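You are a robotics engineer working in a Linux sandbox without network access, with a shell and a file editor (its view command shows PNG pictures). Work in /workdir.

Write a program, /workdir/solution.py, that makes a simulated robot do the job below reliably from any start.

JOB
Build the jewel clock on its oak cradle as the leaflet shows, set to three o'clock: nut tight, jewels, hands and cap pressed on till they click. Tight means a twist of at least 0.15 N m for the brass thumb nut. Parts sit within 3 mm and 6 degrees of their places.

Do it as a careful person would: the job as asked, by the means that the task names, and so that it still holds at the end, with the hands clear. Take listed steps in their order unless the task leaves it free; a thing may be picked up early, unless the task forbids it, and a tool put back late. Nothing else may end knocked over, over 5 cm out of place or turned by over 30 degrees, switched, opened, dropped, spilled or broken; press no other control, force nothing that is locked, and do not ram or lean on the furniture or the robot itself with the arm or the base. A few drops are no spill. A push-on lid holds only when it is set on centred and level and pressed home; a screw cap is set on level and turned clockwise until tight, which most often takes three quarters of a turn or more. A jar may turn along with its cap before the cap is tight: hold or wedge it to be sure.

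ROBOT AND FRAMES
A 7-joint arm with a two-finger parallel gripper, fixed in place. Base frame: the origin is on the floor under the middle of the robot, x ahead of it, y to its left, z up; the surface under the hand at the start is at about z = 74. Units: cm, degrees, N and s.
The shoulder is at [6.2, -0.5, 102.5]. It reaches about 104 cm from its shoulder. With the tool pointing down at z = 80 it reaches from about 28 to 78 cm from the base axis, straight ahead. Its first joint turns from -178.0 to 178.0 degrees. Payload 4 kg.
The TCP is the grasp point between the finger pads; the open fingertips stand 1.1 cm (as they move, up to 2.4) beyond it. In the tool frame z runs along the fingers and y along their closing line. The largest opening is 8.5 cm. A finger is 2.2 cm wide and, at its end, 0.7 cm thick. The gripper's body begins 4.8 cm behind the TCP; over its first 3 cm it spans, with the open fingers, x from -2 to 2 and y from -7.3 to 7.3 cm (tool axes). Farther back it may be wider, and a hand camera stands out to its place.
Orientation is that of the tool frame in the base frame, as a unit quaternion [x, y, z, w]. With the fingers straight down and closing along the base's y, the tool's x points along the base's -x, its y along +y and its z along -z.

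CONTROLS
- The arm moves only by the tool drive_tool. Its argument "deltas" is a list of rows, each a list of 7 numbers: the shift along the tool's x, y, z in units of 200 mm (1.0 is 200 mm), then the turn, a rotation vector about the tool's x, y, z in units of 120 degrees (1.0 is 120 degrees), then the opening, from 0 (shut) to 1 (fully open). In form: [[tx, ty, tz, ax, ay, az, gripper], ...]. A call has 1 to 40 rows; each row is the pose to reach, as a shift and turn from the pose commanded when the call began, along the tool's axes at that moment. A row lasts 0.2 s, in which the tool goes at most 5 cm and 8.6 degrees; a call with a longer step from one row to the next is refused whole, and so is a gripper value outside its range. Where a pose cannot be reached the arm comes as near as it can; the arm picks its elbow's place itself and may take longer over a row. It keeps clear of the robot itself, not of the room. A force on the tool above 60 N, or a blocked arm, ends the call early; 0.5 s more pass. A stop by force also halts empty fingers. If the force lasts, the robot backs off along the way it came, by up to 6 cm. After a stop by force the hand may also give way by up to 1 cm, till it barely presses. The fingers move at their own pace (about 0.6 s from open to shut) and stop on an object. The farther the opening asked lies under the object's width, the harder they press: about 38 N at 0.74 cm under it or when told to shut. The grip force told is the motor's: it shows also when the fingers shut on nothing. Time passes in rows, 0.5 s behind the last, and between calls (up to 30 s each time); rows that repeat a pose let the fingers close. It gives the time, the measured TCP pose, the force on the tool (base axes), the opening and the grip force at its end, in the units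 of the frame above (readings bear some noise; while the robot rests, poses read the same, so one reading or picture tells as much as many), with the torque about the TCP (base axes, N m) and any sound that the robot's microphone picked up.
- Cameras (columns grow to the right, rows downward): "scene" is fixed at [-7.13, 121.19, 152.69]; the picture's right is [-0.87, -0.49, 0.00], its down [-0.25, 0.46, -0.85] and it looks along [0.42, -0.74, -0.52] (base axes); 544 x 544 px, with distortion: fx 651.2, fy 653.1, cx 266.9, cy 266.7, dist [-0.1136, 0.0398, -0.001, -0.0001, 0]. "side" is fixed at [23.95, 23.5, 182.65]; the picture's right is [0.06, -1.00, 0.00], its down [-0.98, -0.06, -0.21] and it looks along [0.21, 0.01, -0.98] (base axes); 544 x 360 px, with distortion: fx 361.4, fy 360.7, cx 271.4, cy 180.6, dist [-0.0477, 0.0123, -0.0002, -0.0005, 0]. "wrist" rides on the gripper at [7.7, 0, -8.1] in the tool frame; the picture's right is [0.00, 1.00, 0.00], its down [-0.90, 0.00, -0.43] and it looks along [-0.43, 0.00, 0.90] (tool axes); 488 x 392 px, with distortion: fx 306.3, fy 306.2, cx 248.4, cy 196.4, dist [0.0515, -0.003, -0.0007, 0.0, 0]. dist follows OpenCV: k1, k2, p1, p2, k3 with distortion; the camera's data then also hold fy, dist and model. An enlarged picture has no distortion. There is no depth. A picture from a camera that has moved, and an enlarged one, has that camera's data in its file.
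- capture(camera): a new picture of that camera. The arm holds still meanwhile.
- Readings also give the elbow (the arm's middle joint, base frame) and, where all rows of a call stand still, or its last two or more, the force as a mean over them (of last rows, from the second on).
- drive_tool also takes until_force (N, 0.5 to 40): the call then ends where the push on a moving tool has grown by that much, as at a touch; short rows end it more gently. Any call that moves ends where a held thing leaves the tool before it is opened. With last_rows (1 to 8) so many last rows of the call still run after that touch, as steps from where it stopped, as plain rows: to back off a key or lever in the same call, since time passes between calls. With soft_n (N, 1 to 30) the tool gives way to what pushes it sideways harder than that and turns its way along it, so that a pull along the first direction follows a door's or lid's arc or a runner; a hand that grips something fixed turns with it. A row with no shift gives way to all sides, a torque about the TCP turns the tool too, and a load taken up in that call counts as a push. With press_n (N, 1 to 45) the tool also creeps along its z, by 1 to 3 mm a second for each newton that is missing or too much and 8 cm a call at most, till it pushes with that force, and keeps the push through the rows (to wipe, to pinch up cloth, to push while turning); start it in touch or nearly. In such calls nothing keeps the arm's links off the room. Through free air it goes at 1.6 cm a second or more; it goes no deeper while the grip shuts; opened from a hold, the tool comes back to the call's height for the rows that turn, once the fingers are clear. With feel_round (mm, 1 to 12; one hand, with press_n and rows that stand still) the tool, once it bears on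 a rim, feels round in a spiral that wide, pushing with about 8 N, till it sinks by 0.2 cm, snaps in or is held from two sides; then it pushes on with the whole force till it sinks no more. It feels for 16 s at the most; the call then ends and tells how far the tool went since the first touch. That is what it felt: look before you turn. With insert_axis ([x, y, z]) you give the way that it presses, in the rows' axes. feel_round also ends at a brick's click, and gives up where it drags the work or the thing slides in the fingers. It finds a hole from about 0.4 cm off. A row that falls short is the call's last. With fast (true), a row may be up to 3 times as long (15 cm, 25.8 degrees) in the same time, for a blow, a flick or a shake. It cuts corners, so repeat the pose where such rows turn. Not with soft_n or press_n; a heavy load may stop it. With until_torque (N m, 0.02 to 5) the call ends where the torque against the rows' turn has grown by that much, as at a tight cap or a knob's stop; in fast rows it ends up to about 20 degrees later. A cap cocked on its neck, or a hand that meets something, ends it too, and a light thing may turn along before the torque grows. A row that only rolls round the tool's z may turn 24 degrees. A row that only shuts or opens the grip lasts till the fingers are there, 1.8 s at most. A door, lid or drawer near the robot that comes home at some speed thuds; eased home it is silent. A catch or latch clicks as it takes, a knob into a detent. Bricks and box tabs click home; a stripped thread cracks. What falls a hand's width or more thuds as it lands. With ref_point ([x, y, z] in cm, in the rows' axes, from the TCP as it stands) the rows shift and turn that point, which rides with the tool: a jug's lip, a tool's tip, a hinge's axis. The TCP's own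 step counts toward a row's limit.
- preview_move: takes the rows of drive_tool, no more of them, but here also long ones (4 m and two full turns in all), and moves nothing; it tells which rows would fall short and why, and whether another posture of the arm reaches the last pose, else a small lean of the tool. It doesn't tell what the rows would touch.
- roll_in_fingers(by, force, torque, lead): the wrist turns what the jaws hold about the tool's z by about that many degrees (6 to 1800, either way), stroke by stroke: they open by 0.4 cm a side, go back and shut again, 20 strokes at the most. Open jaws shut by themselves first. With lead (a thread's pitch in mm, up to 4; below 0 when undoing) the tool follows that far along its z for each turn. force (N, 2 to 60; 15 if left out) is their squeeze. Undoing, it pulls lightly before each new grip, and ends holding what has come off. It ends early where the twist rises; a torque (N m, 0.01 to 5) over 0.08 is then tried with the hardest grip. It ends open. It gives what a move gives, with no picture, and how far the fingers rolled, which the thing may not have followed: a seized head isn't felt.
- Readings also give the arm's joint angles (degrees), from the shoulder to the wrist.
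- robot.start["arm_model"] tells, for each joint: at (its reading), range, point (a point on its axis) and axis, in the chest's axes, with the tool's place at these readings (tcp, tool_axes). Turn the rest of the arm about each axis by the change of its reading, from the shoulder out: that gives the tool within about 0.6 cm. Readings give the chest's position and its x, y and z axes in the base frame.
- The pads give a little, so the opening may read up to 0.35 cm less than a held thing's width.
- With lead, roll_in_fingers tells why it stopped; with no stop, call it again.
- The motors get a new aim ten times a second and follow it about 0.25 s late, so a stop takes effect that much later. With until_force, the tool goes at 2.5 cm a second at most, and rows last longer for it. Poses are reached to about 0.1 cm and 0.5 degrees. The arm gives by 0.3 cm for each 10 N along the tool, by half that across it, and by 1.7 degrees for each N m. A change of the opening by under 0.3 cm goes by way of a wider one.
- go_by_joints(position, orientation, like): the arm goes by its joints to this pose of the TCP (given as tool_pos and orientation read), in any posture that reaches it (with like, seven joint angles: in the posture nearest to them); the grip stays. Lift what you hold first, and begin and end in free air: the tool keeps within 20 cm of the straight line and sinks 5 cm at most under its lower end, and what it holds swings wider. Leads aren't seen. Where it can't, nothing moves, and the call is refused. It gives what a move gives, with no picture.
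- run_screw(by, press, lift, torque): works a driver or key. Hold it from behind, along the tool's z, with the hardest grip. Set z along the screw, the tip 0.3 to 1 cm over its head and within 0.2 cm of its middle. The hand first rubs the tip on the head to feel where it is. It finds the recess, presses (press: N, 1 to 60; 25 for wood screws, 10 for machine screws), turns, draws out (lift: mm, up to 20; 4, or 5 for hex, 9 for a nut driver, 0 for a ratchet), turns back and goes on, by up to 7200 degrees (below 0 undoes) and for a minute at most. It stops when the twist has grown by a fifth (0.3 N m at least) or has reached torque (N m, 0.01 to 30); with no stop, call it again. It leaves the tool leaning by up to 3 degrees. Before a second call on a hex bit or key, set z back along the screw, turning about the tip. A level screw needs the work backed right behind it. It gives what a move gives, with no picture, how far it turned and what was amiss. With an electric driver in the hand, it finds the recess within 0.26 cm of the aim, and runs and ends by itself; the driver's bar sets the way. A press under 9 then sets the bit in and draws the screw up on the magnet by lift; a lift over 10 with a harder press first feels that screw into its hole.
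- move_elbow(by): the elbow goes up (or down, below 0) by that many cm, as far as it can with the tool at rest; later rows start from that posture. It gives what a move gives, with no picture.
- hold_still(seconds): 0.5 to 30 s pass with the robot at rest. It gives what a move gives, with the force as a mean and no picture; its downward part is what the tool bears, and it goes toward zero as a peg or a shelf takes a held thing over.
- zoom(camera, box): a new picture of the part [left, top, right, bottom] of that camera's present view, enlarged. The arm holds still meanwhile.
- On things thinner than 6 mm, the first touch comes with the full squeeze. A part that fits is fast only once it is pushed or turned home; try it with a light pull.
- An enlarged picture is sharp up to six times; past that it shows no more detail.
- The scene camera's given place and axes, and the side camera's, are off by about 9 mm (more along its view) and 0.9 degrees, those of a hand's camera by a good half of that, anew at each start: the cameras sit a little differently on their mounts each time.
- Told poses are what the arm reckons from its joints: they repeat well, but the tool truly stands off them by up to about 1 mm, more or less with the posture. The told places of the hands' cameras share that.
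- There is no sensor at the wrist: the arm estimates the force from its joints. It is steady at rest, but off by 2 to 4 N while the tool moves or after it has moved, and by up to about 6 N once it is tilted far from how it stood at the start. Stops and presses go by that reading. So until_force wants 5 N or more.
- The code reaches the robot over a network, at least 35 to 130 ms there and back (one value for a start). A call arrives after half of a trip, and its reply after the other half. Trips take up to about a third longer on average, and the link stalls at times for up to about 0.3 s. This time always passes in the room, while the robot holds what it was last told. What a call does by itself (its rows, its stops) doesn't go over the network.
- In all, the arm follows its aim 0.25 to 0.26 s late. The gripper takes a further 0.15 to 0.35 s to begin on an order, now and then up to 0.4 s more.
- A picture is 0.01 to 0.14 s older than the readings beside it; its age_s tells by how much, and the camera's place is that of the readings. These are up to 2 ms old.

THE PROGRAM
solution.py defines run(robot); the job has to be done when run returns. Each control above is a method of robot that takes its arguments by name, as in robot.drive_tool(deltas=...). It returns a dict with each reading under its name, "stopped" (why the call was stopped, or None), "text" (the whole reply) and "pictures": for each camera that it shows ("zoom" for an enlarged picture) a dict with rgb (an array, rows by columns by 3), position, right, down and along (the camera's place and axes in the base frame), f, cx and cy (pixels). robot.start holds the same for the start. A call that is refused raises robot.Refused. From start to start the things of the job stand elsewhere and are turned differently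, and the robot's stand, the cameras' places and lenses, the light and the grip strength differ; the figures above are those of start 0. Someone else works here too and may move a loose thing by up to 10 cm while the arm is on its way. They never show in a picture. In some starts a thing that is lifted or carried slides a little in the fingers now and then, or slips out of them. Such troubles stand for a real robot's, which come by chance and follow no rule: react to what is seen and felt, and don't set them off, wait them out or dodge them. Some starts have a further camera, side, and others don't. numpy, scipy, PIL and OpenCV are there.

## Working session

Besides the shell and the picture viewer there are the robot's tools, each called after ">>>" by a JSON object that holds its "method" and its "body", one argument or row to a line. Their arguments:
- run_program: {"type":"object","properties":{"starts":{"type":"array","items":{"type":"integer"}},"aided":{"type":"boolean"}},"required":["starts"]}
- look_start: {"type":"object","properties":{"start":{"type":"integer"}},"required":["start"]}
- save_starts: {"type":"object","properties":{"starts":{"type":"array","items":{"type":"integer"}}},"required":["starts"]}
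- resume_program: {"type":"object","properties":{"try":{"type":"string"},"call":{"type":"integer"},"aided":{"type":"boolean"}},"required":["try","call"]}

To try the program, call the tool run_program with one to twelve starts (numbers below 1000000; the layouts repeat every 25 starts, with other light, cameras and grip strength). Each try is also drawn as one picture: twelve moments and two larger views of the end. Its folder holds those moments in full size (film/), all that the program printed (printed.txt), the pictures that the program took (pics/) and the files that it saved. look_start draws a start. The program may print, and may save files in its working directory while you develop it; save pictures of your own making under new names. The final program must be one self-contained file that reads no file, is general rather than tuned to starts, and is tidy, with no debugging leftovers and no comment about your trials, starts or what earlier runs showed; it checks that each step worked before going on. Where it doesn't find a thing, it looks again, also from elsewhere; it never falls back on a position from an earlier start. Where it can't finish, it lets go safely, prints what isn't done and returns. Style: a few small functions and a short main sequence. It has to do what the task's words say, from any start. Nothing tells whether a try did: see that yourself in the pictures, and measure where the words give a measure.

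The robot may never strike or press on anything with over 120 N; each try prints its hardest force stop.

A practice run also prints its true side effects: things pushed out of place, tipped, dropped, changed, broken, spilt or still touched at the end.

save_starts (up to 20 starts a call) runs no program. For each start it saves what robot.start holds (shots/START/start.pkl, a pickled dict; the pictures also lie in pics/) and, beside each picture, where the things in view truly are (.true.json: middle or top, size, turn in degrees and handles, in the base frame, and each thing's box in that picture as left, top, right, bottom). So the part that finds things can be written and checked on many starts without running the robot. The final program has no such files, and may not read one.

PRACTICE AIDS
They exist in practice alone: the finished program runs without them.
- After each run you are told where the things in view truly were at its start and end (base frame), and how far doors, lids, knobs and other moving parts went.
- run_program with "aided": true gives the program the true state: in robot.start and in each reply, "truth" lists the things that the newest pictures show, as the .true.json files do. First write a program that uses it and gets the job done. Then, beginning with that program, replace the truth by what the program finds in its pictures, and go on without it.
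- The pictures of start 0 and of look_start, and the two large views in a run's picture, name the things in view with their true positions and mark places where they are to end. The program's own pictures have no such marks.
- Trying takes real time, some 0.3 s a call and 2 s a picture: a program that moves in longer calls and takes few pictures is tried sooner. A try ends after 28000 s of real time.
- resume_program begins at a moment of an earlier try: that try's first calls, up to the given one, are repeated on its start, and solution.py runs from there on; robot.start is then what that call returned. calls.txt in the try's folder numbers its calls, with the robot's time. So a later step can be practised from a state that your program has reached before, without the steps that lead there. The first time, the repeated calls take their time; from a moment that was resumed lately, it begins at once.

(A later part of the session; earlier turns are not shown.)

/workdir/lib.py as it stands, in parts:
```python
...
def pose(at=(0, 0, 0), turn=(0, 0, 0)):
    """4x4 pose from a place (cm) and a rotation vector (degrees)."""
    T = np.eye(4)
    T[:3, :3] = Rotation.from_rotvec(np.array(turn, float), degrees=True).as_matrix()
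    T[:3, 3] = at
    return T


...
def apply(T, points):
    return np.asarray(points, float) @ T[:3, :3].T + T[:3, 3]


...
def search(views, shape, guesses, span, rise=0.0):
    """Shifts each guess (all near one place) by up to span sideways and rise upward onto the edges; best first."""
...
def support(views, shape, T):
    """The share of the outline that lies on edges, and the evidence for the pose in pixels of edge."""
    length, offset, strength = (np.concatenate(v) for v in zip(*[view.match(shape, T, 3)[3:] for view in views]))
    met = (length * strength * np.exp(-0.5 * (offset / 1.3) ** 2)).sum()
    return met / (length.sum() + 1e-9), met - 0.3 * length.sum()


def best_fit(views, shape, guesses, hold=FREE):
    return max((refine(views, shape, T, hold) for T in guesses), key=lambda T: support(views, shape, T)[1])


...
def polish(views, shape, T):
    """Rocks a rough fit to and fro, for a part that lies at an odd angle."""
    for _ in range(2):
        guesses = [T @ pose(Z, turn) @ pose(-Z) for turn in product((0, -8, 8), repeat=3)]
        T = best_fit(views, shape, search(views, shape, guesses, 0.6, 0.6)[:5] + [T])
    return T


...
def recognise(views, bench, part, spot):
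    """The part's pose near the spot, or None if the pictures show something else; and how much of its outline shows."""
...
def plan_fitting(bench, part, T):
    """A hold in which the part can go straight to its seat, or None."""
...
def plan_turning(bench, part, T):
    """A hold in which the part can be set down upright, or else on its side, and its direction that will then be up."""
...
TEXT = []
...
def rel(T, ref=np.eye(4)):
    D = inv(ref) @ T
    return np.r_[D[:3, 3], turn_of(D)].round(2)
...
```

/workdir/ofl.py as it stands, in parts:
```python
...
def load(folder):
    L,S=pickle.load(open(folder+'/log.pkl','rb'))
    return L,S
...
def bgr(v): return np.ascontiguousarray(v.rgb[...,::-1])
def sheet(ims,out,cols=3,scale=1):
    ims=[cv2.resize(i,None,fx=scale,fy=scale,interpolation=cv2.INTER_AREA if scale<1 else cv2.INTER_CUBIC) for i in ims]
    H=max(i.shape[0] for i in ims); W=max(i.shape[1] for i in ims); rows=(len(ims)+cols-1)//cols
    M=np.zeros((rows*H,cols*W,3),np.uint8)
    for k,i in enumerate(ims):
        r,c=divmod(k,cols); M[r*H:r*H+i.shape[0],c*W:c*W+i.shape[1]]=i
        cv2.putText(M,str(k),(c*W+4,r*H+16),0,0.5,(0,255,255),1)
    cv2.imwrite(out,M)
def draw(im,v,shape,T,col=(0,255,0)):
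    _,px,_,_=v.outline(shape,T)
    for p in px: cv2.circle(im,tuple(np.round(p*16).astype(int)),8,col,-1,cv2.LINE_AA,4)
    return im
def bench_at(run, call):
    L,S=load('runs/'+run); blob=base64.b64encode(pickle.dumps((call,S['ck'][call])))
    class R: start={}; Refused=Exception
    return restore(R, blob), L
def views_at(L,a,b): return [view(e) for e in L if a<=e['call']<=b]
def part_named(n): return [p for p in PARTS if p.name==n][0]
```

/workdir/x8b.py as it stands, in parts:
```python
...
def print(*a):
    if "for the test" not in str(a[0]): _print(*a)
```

View /workdir/v/show.png

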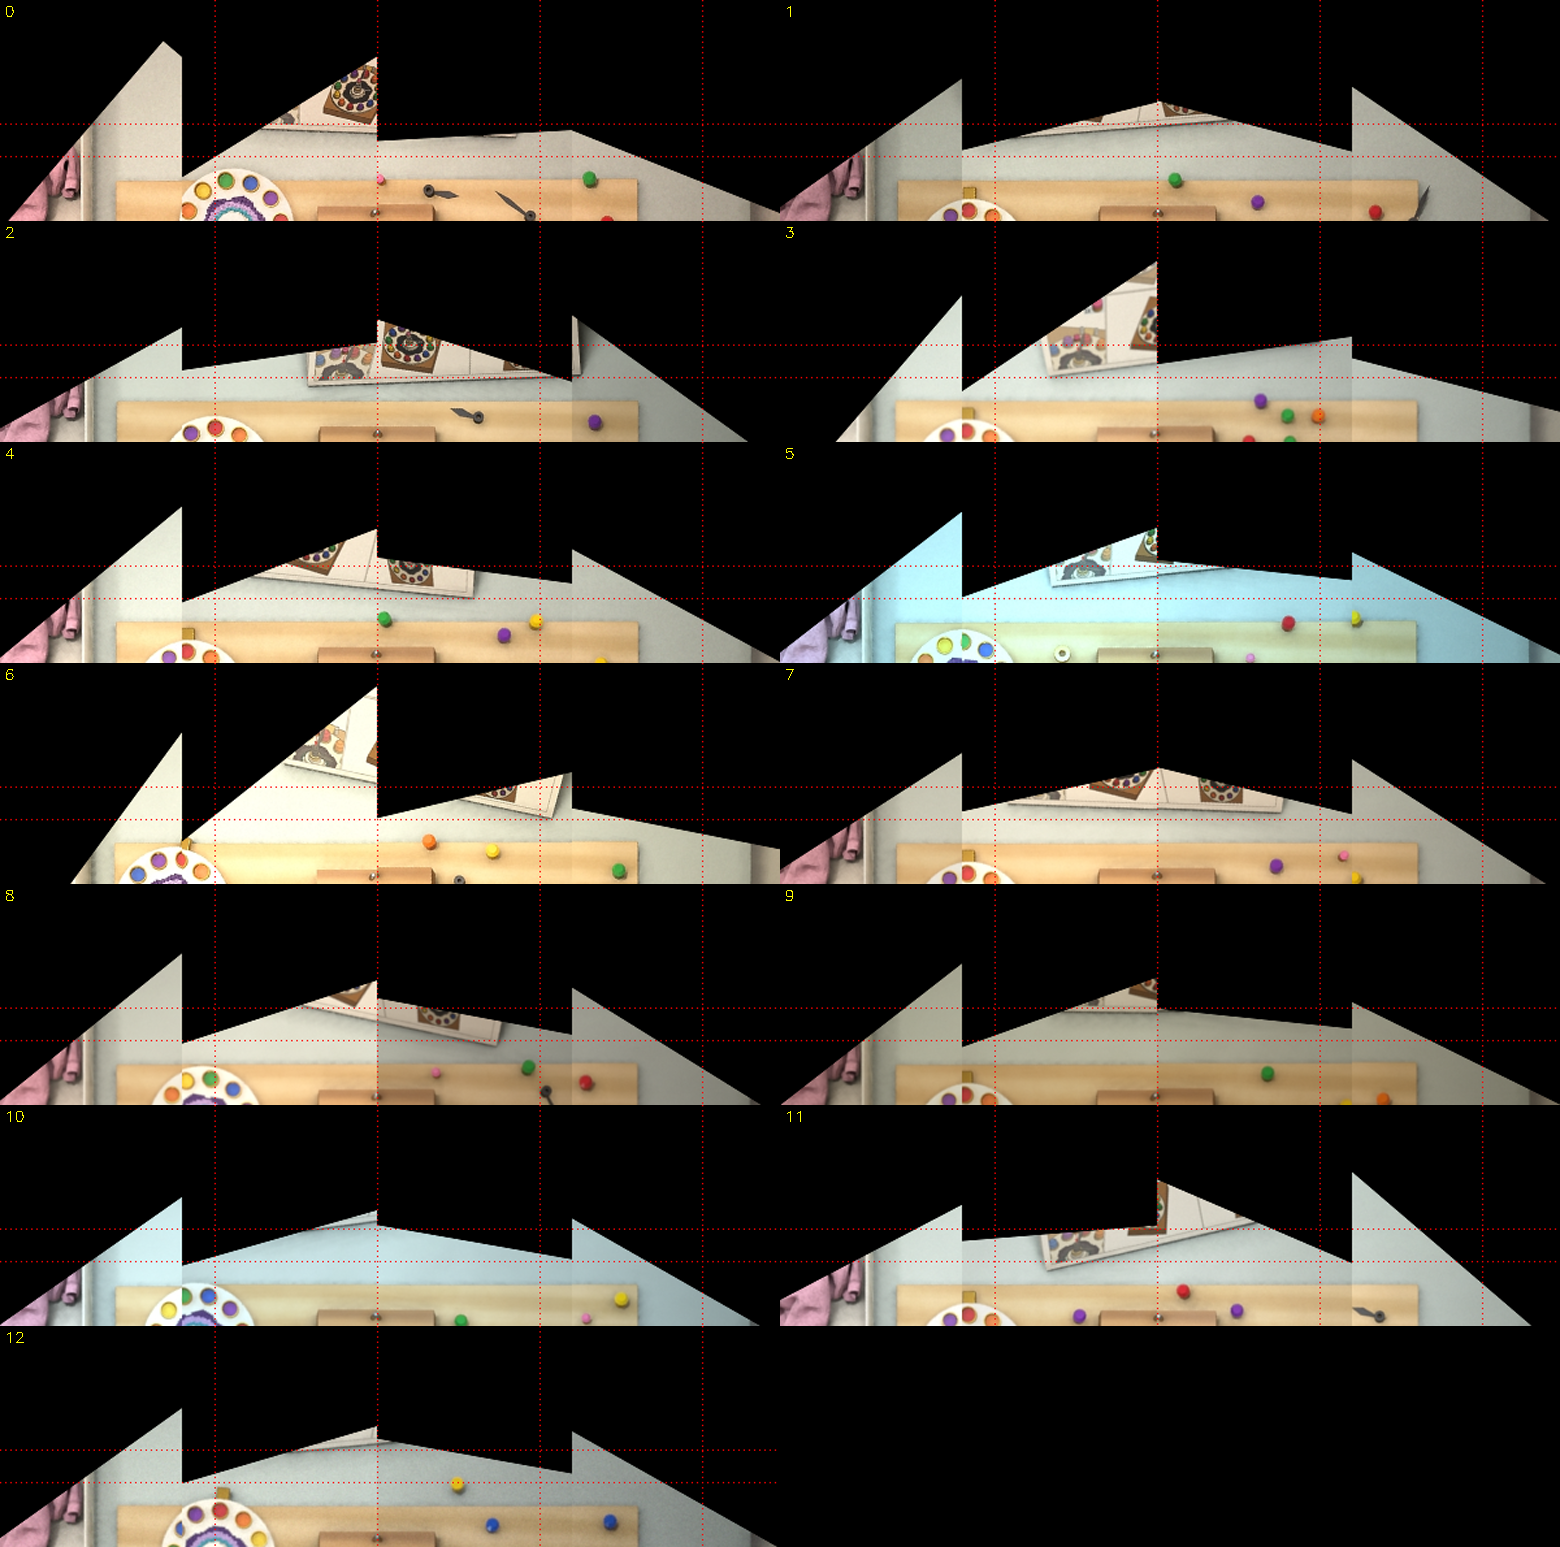

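```bash
cd /workdir; cat src/a_geo.py src/c_vision.py; sed -n 1,200p src/b_models.py
```

```text
from dataclasses import dataclass, replace
from functools import cache
from itertools import product

import cv2
import numpy as np
from scipy.optimize import least_squares
from scipy.spatial import ConvexHull, cKDTree
from scipy.spatial.transform import Rotation

# ---------------------------------------------------------------- poses

X, Y, Z = np.eye(3)


def pose(at=(0, 0, 0), turn=(0, 0, 0)):
    """4x4 pose from a place (cm) and a rotation vector (degrees)."""
    T = np.eye(4)
    T[:3, :3] = Rotation.from_rotvec(np.array(turn, float), degrees=True).as_matrix()
    T[:3, 3] = at
    return T


def turn_of(T):
    return Rotation.from_matrix(T[:3, :3]).as_rotvec(degrees=True)


def inv(T):
    return np.linalg.inv(T)


def apply(T, points):
    return np.asarray(points, float) @ T[:3, :3].T + T[:3, 3]


def nudged(T, shift=(0, 0, 0), turn=(0, 0, 0)):
    """T turned about its own origin and shifted, both along the base's axes."""
    out = pose(turn=turn) @ T
    out[:3, 3] = T[:3, 3] + shift
    return out


def norm(v):
    return np.linalg.norm(v, axis=-1)


def unit(v):
    return v / (norm(v)[..., None] + 1e-12)


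def wrap(angle):
    return (angle + 180) % 360 - 180


def bearing(v):
    return np.degrees(np.arctan2(v[1], v[0]))


def toward(angle):
    return np.array([np.cos(np.radians(angle)), np.sin(np.radians(angle)), 0])


def swing(a, b):
    """The shortest rotation vector that takes direction a to direction b."""
    axis = np.cross(a, b)
    return unit(axis) * np.degrees(np.arctan2(norm(axis), np.dot(a, b)))


# ---------------------------------------------------------------- shapes

def lathe(*profile, at=(0, 0), sides=24):
    """Rings of a round, convex piece from (radius, height) pairs."""
    circle = np.array([toward(360 * k / sides) for k in range(sides)])
    return np.array([circle * r + (*at, z) for r, z in profile])


def prism(corners, *heights):
    return np.array([[(x, y, z) for x, y in corners] for z in heights], float)


def block(x0, x1, y0, y1, *heights):
    return prism([(x0, y0), (x1, y0), (x1, y1), (x0, y1)], *heights)


class Shape:
    """Convex pieces, each a stack of rings; a piece of one ring is a drawn line, such as a hole's rim."""

    def __init__(self, *pieces, step=0.15):
        self.hulls = [np.unique(ConvexHull(p.reshape(-1, 3)).equations.round(5), axis=0)
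                      for p in pieces if len(p) > 1]
        self.corners = np.concatenate([p.reshape(-1, 3) for p in pieces])
        rows = []
        for piece in pieces:
            for ring in piece:
                rows += [(a, b, 0 * Z, 0 * Z) for a, b in zip(ring, np.roll(ring, -1, 0))]
            for low, high in zip(piece, piece[1:]):
                normal = np.cross(np.roll(low, -1, 0) - low, high - low) * (len(low) > 12)
                rows += zip(low, high, normal, np.roll(normal, 1, 0))
        samples = []
        for a, b, left, right in rows:
            n = max(1, round(norm(b - a) / step))
            samples += [(a + (b - a) * (k + 0.5) / n, (b - a) / n, left, right) for k in range(n)]
        self.points, self.spans, self.left, self.right = np.array(samples).transpose(1, 0, 2)

    def hides(self, points, eye, margin=-0.005):
        """Which points are hidden from the eye, all in the shape's own frame."""
        hidden = np.zeros(len(points), bool)
        for planes in self.hulls:
            start = points @ planes[:, :3].T + planes[:, 3] - margin
            rate = (eye - points) @ planes[:, :3].T + 1e-12
            cross = -start / rate
            hidden |= np.where(rate < 0, cross, 0).max(1).clip(0) < np.where(rate > 0, cross, 1).min(1)
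        return hidden

    def edges(self, eye):
        """Points on the creases and outlines seen from the eye, and the piece of edge that each stands for."""
        sight = eye - self.points
        keep = (self.left * sight).sum(1) * (self.right * sight).sum(1) <= 0
        keep[keep] = ~self.hides(self.points[keep], eye)
        return self.points[keep], self.spans[keep]


# ---------------------------------------------------------------- fitting shapes to pictures

FREE, LEVEL, SLIDE = (0, 0, 0, 0, 0, 0), (0, 0, 0, 99, 99, 0), (0, 0, 999, 99, 99, 0)


def to_lab(rgb):
    return cv2.cvtColor(rgb.clip(0, 1).astype(np.float32), cv2.COLOR_RGB2Lab)


def camera_pose(picture):
    axes = np.c_[picture["right"], picture["down"], picture["along"]]
    return pose(picture["position"], Rotation.from_matrix(axes).as_rotvec(degrees=True))


class View:
    """A picture of the hand's camera, with the camera's and the tool's pose."""

    def __init__(self, picture, mount, fix, width):
        self.rgb, self.f, self.centre = picture["rgb"], picture["f"], np.array([picture["cx"], picture["cy"]])
        self.size = np.array(self.rgb.shape[1::-1])
        self.told = camera_pose(picture)
        self.camera, self.tool = self.told @ fix, self.told @ inv(mount)
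        self.covers = [(fingers(width), self.tool)]
        self.lab = cv2.GaussianBlur(to_lab(self.rgb / 255), (0, 0), 1.0)
        gx, gy = (cv2.Sobel(self.lab, cv2.CV_32F, d, 1 - d, scale=1 / 8) for d in (1, 0))
        self.faint = 0.35 + 2 * float(np.median(norm(gx)))
        slopes = [norm(gx * np.float32(np.cos(a)) + gy * np.float32(np.sin(a))) for a in np.arange(8) * np.pi / 8]
        maps = []
        for k in range(8):
            crisp = (slopes[k] - np.maximum(0.6 * slopes[k - 4], cv2.GaussianBlur(slopes[k], (0, 0), 4))).clip(0)
            maps.append(cv2.blur(cv2.dilate(crisp / (crisp + self.faint), np.ones((3, 3))), (3, 3))[::2, ::2] - 0.25)
        self.maps = np.array(maps)

    def project(self, points):
        q = apply(inv(self.camera), points)
        return q[..., :2] / q[..., 2:] * self.f + self.centre

    def on_plane(self, pixels, z):
        rays = np.insert((np.array(pixels, float) - self.centre) / self.f, 2, 1, axis=-1) @ self.camera[:3, :3].T
        return self.camera[:3, 3] + rays * (z - self.camera[2, 3]) / rays[..., 2:]

    def sees(self, points, margin=3):
        pixels = self.project(points)
        seen = ((pixels > margin) & (pixels < self.size - margin)).all(1)
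        for shape, T in self.covers:
            seen &= ~shape.hides(apply(inv(T), points), apply(inv(T), self.camera[:3, 3]))
        return seen

    def outline(self, shape, T):
        """The shape's visible edges: points, pixels, normals and lengths in the picture."""
        points, spans = shape.edges(apply(inv(T), self.camera[:3, 3]))
        points, spans = apply(T, points), spans @ T[:3, :3].T
        seen = self.sees(points)
        points, pixels = points[seen], self.project(points[seen])
        along = self.project(points + spans[seen]) - pixels
        crowd = cKDTree(pixels).query_ball_point(pixels, 2.0, return_length=True)
        return points, pixels, unit(along)[:, ::-1] * (1, -1), norm(along) / crowd

    def match(self, shape, T, reach):
        """For each edge point, the offset to the best edge within reach pixels, and that edge's strength."""
        points, pixels, normals, lengths = self.outline(shape, T)
        if not len(points):
            return points, pixels, normals, lengths, lengths, lengths
        steps = np.arange(-reach - 1.5, reach + 1.6, 0.5)
        spots = (pixels[:, None] + normals[:, None] * steps[:, None]).astype(np.float32)
        profile = cv2.remap(self.lab, spots[..., 0], spots[..., 1], cv2.INTER_LINEAR, borderMode=cv2.BORDER_REPLICATE)
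        slope = norm(profile[:, 4:] - profile[:, :-4]) / 2
        before, here, after, steps = slope[:, :-2], slope[:, 1:-1], slope[:, 2:], steps[3:-3]
        strength = (here >= before) * (here >= after) * here ** 2 / (here ** 2 + self.faint ** 2 * 2)
        best = np.arange(len(points)), (strength * np.exp(-0.5 * (steps / reach) ** 2)).argmax(1)
        fine = (before[best] - after[best]) / (before[best] - 2 * here[best] + after[best] - 1e-6) / 4
        return points, pixels, normals, lengths, steps[best[1]] + fine.clip(-0.25, 0.25), strength[best]

    def votes(self, shape, T, reach):
        """How well the outline lies on edges, for each shift in the picture (in steps of two pixels)."""
        _, pixels, normals, lengths = self.outline(shape, T)
        if getattr(self, "reach", None) != reach:
            padded = np.pad(self.maps, ((0, 0), (reach, reach), (reach, reach)))
            self.reach, self.windows = reach, np.lib.stride_tricks.sliding_window_view(padded, (2 * reach + 1,) * 2, (1, 2))
        bins = np.round(np.arctan2(normals[:, 1], normals[:, 0]) * 8 / np.pi).astype(int) % 8
        u, v = np.round(pixels / 2).astype(int).T
        return np.tensordot(lengths.astype(np.float32), self.windows[bins, v, u], 1)


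def search(views, shape, guesses, span, rise=0.0):
    """Shifts each guess (all near one place) by up to span sideways and rise upward onto the edges; best first."""
    at = apply(guesses[0], shape.corners.mean(0))
    step = 2.5 * norm(at - views[0].camera[:3, 3]) / views[0].f
    flat, tall = np.arange(-int(span / step), int(span / step) + 1) * step, np.arange(-int(rise / step / 2), int(rise / step / 2) + 1) * step * 2
    shifts = np.stack(np.meshgrid(flat, flat, tall), -1).reshape(-1, 3)
    moves = [np.round((v.project(at + shifts) - v.project(at)) / 2).astype(int) for v in views]
    reaches = [abs(m).max() for m in moves]
    found = []
    for T in guesses:
        total = sum(v.votes(shape, T, r)[m[:, 1] + r, m[:, 0] + r] for v, m, r in zip(views, moves, reaches))
        found.append((total.max(), nudged(T, shifts[total.argmax()])))
    return [T for _, T in sorted(found, key=lambda f: -f[0])]


def refine(views, shape, start, hold=FREE):
    """Least-squares fit of a pose to the edges; hold ties its shift (cm) and turn (degrees) to the start."""
    T, prior = start, np.diag((np.array(hold) + (1, 1, 1, 0.1, 0.1, 0.1)) ** 2)
    for reach in (5, 4, 3, 2, 2):
        slopes, offsets, strengths = [], [], []
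        for view in views:
            points, pixels, normals, lengths, offset, strength = view.match(shape, T, reach)
            slope = np.stack([((view.project(points + 0.01 * axis) - pixels) * normals).sum(1) * 100 for axis in (X, Y, Z)], 1)
            slopes.append(np.c_[slope, np.radians(np.cross(points - T[:3, 3], slope))])
            offsets.append(offset)
            strengths.append(strength * lengths / 6)
        A, offset, strength = (np.concatenate(v) for v in (slopes, offsets, strengths))
        gone, step = np.r_[T[:3, 3] - start[:3, 3], turn_of(T @ inv(start))], np.zeros(6)
        for _ in range(4):
            weight = strength / (1 + ((offset - A @ step) / (0.4 * reach)) ** 2)
            step = np.linalg.solve(A.T * weight @ A + prior, A.T * weight @ offset - prior @ gone)
        T = nudged(T, step[:3], step[3:])
    return T


def support(views, shape, T):
    """The share of the outline that lies on edges, and the evidence for the pose in pixels of edge."""
    length, offset, strength = (np.concatenate(v) for v in zip(*[view.match(shape, T, 3)[3:] for view in views]))
    met = (length * strength * np.exp(-0.5 * (offset / 1.3) ** 2)).sum()
    return met / (length.sum() + 1e-9), met - 0.3 * length.sum()


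def best_fit(views, shape, guesses, hold=FREE):
    return max((refine(views, shape, T, hold) for T in guesses), key=lambda T: support(views, shape, T)[1])


def track(views, shape, guesses, span, hold):
    """Finds a shape again near where it should be; returns its pose and the share of its outline that shows."""
    T = best_fit(views, shape, search(views, shape, guesses, span)[:5] + guesses[:1], hold)
    return shown(views, shape, T), support(views, shape, T)[0]


# ---------------------------------------------------------------- the kit (cm; x is twelve o'clock)

NOTCHED = [(-2.86, -2.86), (2.86, -2.86), (2.86, -0.9), (4.65, -0.9), (4.65, 0.9), (2.86, 0.9), (2.86, 2.86), (-2.86, 2.86)]
POCKET = Shape(prism(NOTCHED, 0))
RIM = block(-9.2, 11.2, -9.2, 9.2, 0)
CRADLE = Shape(prism(NOTCHED, 0), RIM, step=0.4)
BOARD_Z, BENCH_Z, TABLE_EDGE, WALL = -2.6, -3.5, -20.5, -58  # in the cradle's frame

SOCKETS = [7.07 * toward(-30 * hour) + 0.6 * Z for hour in range(12)]
SHAFT = [lathe((0.4, -0.35), (0.4, 2.68), (0.3, 2.78), sides=16), lathe((0.275, 2.78), (0.275, 3.77), sides=16),
         lathe((0.19, 3.77), (0.19, 4.65), sides=16), lathe((0.12, 4.65), (0.12, 5.18), sides=16)]
BOSS = lathe((2.22, 0.62), (2.2, 1.61))
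BARE_SHAFT = Shape(block(-2.8, 2.8, -2.8, 2.8, -0.45, -0.4), *SHAFT)
SHAFT_IN_POCKET = Shape(prism(NOTCHED, 0), *SHAFT)
SHAFT_IN_BOSS = Shape(BOSS, *SHAFT)

MOVEMENT = Shape(block(-2.8, 2.8, -2.8, 2.8, 0.15, 1.6), *[piece + 2 * Z for piece in SHAFT],
                 lathe((0.77, 0.56), at=(3.66, 0)), lathe((0.4, 0.56), at=(3.66, 0)), step=0.3)
DIAL = [lathe((8.97, 0.6), sides=72), BOSS, lathe((0.44, 1.62)), block(8.97, 10.8, -1, 1, 0.5),
        *[lathe((r, 1.07), at=c[:2]) for c in SOCKETS for r in (1.085, 1.29)]]
FACE = Shape(*DIAL, step=0.4)
FACE_ON_CRADLE = Shape(*DIAL, RIM, step=0.4)
RING = Shape(lathe((1.2, 0), (1.2, 0.38)), lathe((0.5, 0)), lathe((0.5, 0.4)))
WASHER = Shape(lathe((1.4, 0), (1.4, 0.31), (0.5, 0.42)), lathe((0.5, 0)))
NUT = Shape(lathe((1.19, 0), (1.19, 0.8)), lathe((0.5, 0)), lathe((0.5, 0.8)))
JEWEL = Shape(lathe((0.87, 0), (0.985, 0.15), (0.985, 1.24), (0.59, 1.7)))
CAP = Shape(lathe((0.675, 0), (0.675, 0.55), (0.675, 0.97), (0.35, 1.28)))


def clock_hand(hole, widest, half_width, length):
    blade = [(0.7, -0.23), (widest, -half_width), (length, 0), (widest, half_width), (0.7, 0.23)]
    return Shape(lathe((0.79, 0), (0.79, 0.84)), lathe((hole, 0)), lathe((hole, 0.86)), prism(blade, 0.07))


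HUB = Shape(lathe((0.79, 0), (0.79, 0.84)), lathe((0.31, 0)), lathe((0.31, 0.86)))
HOUR = clock_hand(0.36, 2.8, 0.63, 4.6)
MINUTE = clock_hand(0.27, 4.1, 0.44, 6.7)


def fingertip(width):
    """How far the fingertips stand beyond the TCP at this opening."""
    return np.sqrt(32.7 - (width / 2 - 0.55) ** 2) - 3.29


def fingers(width):
    tip, y = fingertip(width), width / 2
    parts = [(1.15, y - 0.03, y + 0.8, tip + 0.05), (1.2, y + 0.7, y + 1.7, tip - 1.5), (1.9, y - 0.03, y + 4, tip - 3.6)]
    return Shape(*[block(-x, x, s * near, s * far, -6, end) for x, near, far, end in parts for s in (1, -1)], step=9)
```

```bash
cd /workdir; cat > t23.py <<'E'
from ofl import *
import lib
b,L=bench_at('033_start56',724+0) if False else bench_at('033_start56',[c for c in sorted(load('runs/033_start56')[1]['ck']) if c<793][-1])
p=part_named('minute hand')
vs=views_at(L,808,810)
for z in (5.0,5.7):
    T,share=recognise(vs,b,p,apply(b.clock,z*Z)); print(share, T is not None and rel(T,b.clock), TEXT[-2:])
ims=[draw(bgr(v),v,p.shape,T) for v in vs]
sheet(ims,'v/show.png',2,1.5)
print(plan_fitting(b,p,T) is not None, TEXT[-1])
E
python3 t23.py
```

```text
0.0 False ['[771] hub 0.68 [1.29 0.7 ]', '[771] recognise minute hand False 0.68 [  -0.79   -0.87    5.37   32.09   18.69 -128.79]']
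0.6023184859174879 False ['[771] hub 0.64 [0.87 0.6 ]', '[771] recognise minute hand False 0.6 [ -0.99  -1.03   6.01 121.11 114.04  -3.11]']Traceback (most recent call last):
    m, n = a.shape[-2:]
    ^^^^
ValueError: not enough values to unpack (expected 2, got 0)

During handling of the above exception, another exception occurred:

Traceback (most recent call last):
  File "/workdir/t23.py", line 8, in <module>
    ims=[draw(bgr(v),v,p.shape,T) for v in vs]
         ~~~~^^^^^^^^^^^^^^^^^^^^
  File "/workdir/ofl.py", line 19, in draw
    _,px,_,_=v.outline(shape,T)
             ~~~~~~~~~^^^^^^^^^
  File "/workdir/lib.py", line 223, in outline
    points, spans = shape.edges(apply(inv(T), self.camera[:3, 3]))
                                      ~~~^^^
  File "/workdir/lib.py", line 29, in inv
    return np.linalg.inv(T)
           ~~~~~~~~~~~~~^^^
numpy.linalg.LinAlgError: 0-dimensional array given. Array must be at least two-dimensional
```

```bash
cd /workdir; cat > t23.py <<'E'
from ofl import *
import lib
b,L=bench_at('033_start56',[c for c in sorted(load('runs/033_start56')[1]['ck']) if c<793][-1])
p=part_named('minute hand')
vs=views_at(L,808,810)
t=time.time()
guesses=[b.clock@pose(5.4*Z)@pose(turn=yaw*Z)@pose(turn=pitch*Y)@pose(-0.42*Z) for yaw in range(0,360,5) for pitch in (0,12,24,36,48,60)]
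T=best_fit(vs,p.shape,search(vs,p.shape,guesses,1.0,0.8)[:12]); print(support(vs,p.shape,T),rel(T,b.clock),time.time()-t)
T=polish(vs,p.shape,T); print(support(vs,p.shape,T),rel(T,b.clock))
ims=[draw(bgr(v),v,p.shape,T) for v in vs]+[bgr(v) for v in views_at(L,816,819)]
sheet(ims,'v/show.png',2,1.7)
print(plan_fitting(b,p,T) is not None, TEXT[-1])
print(plan_turning(b,p,T)[1], TEXT[-1])
E
python3 t23.py
```

```text
(np.float64(0.7572516641979015), np.float64(356.34631384198144)) [-0.09  0.05  4.92 12.05 40.55 -5.71] 0.6890468597412109
(np.float64(0.7597511634386074), np.float64(358.34165497161064)) [-0.09  0.05  4.93 12.37 40.5  -5.83]
True [771] hold 2.01 2.23 [-22.5, 15] -27.01 -58.32
[-0. -0.  1.] [771] hold 1.65 0.87 [np.float64(-13.920234241832375), 15] -27.33 -50.53
```

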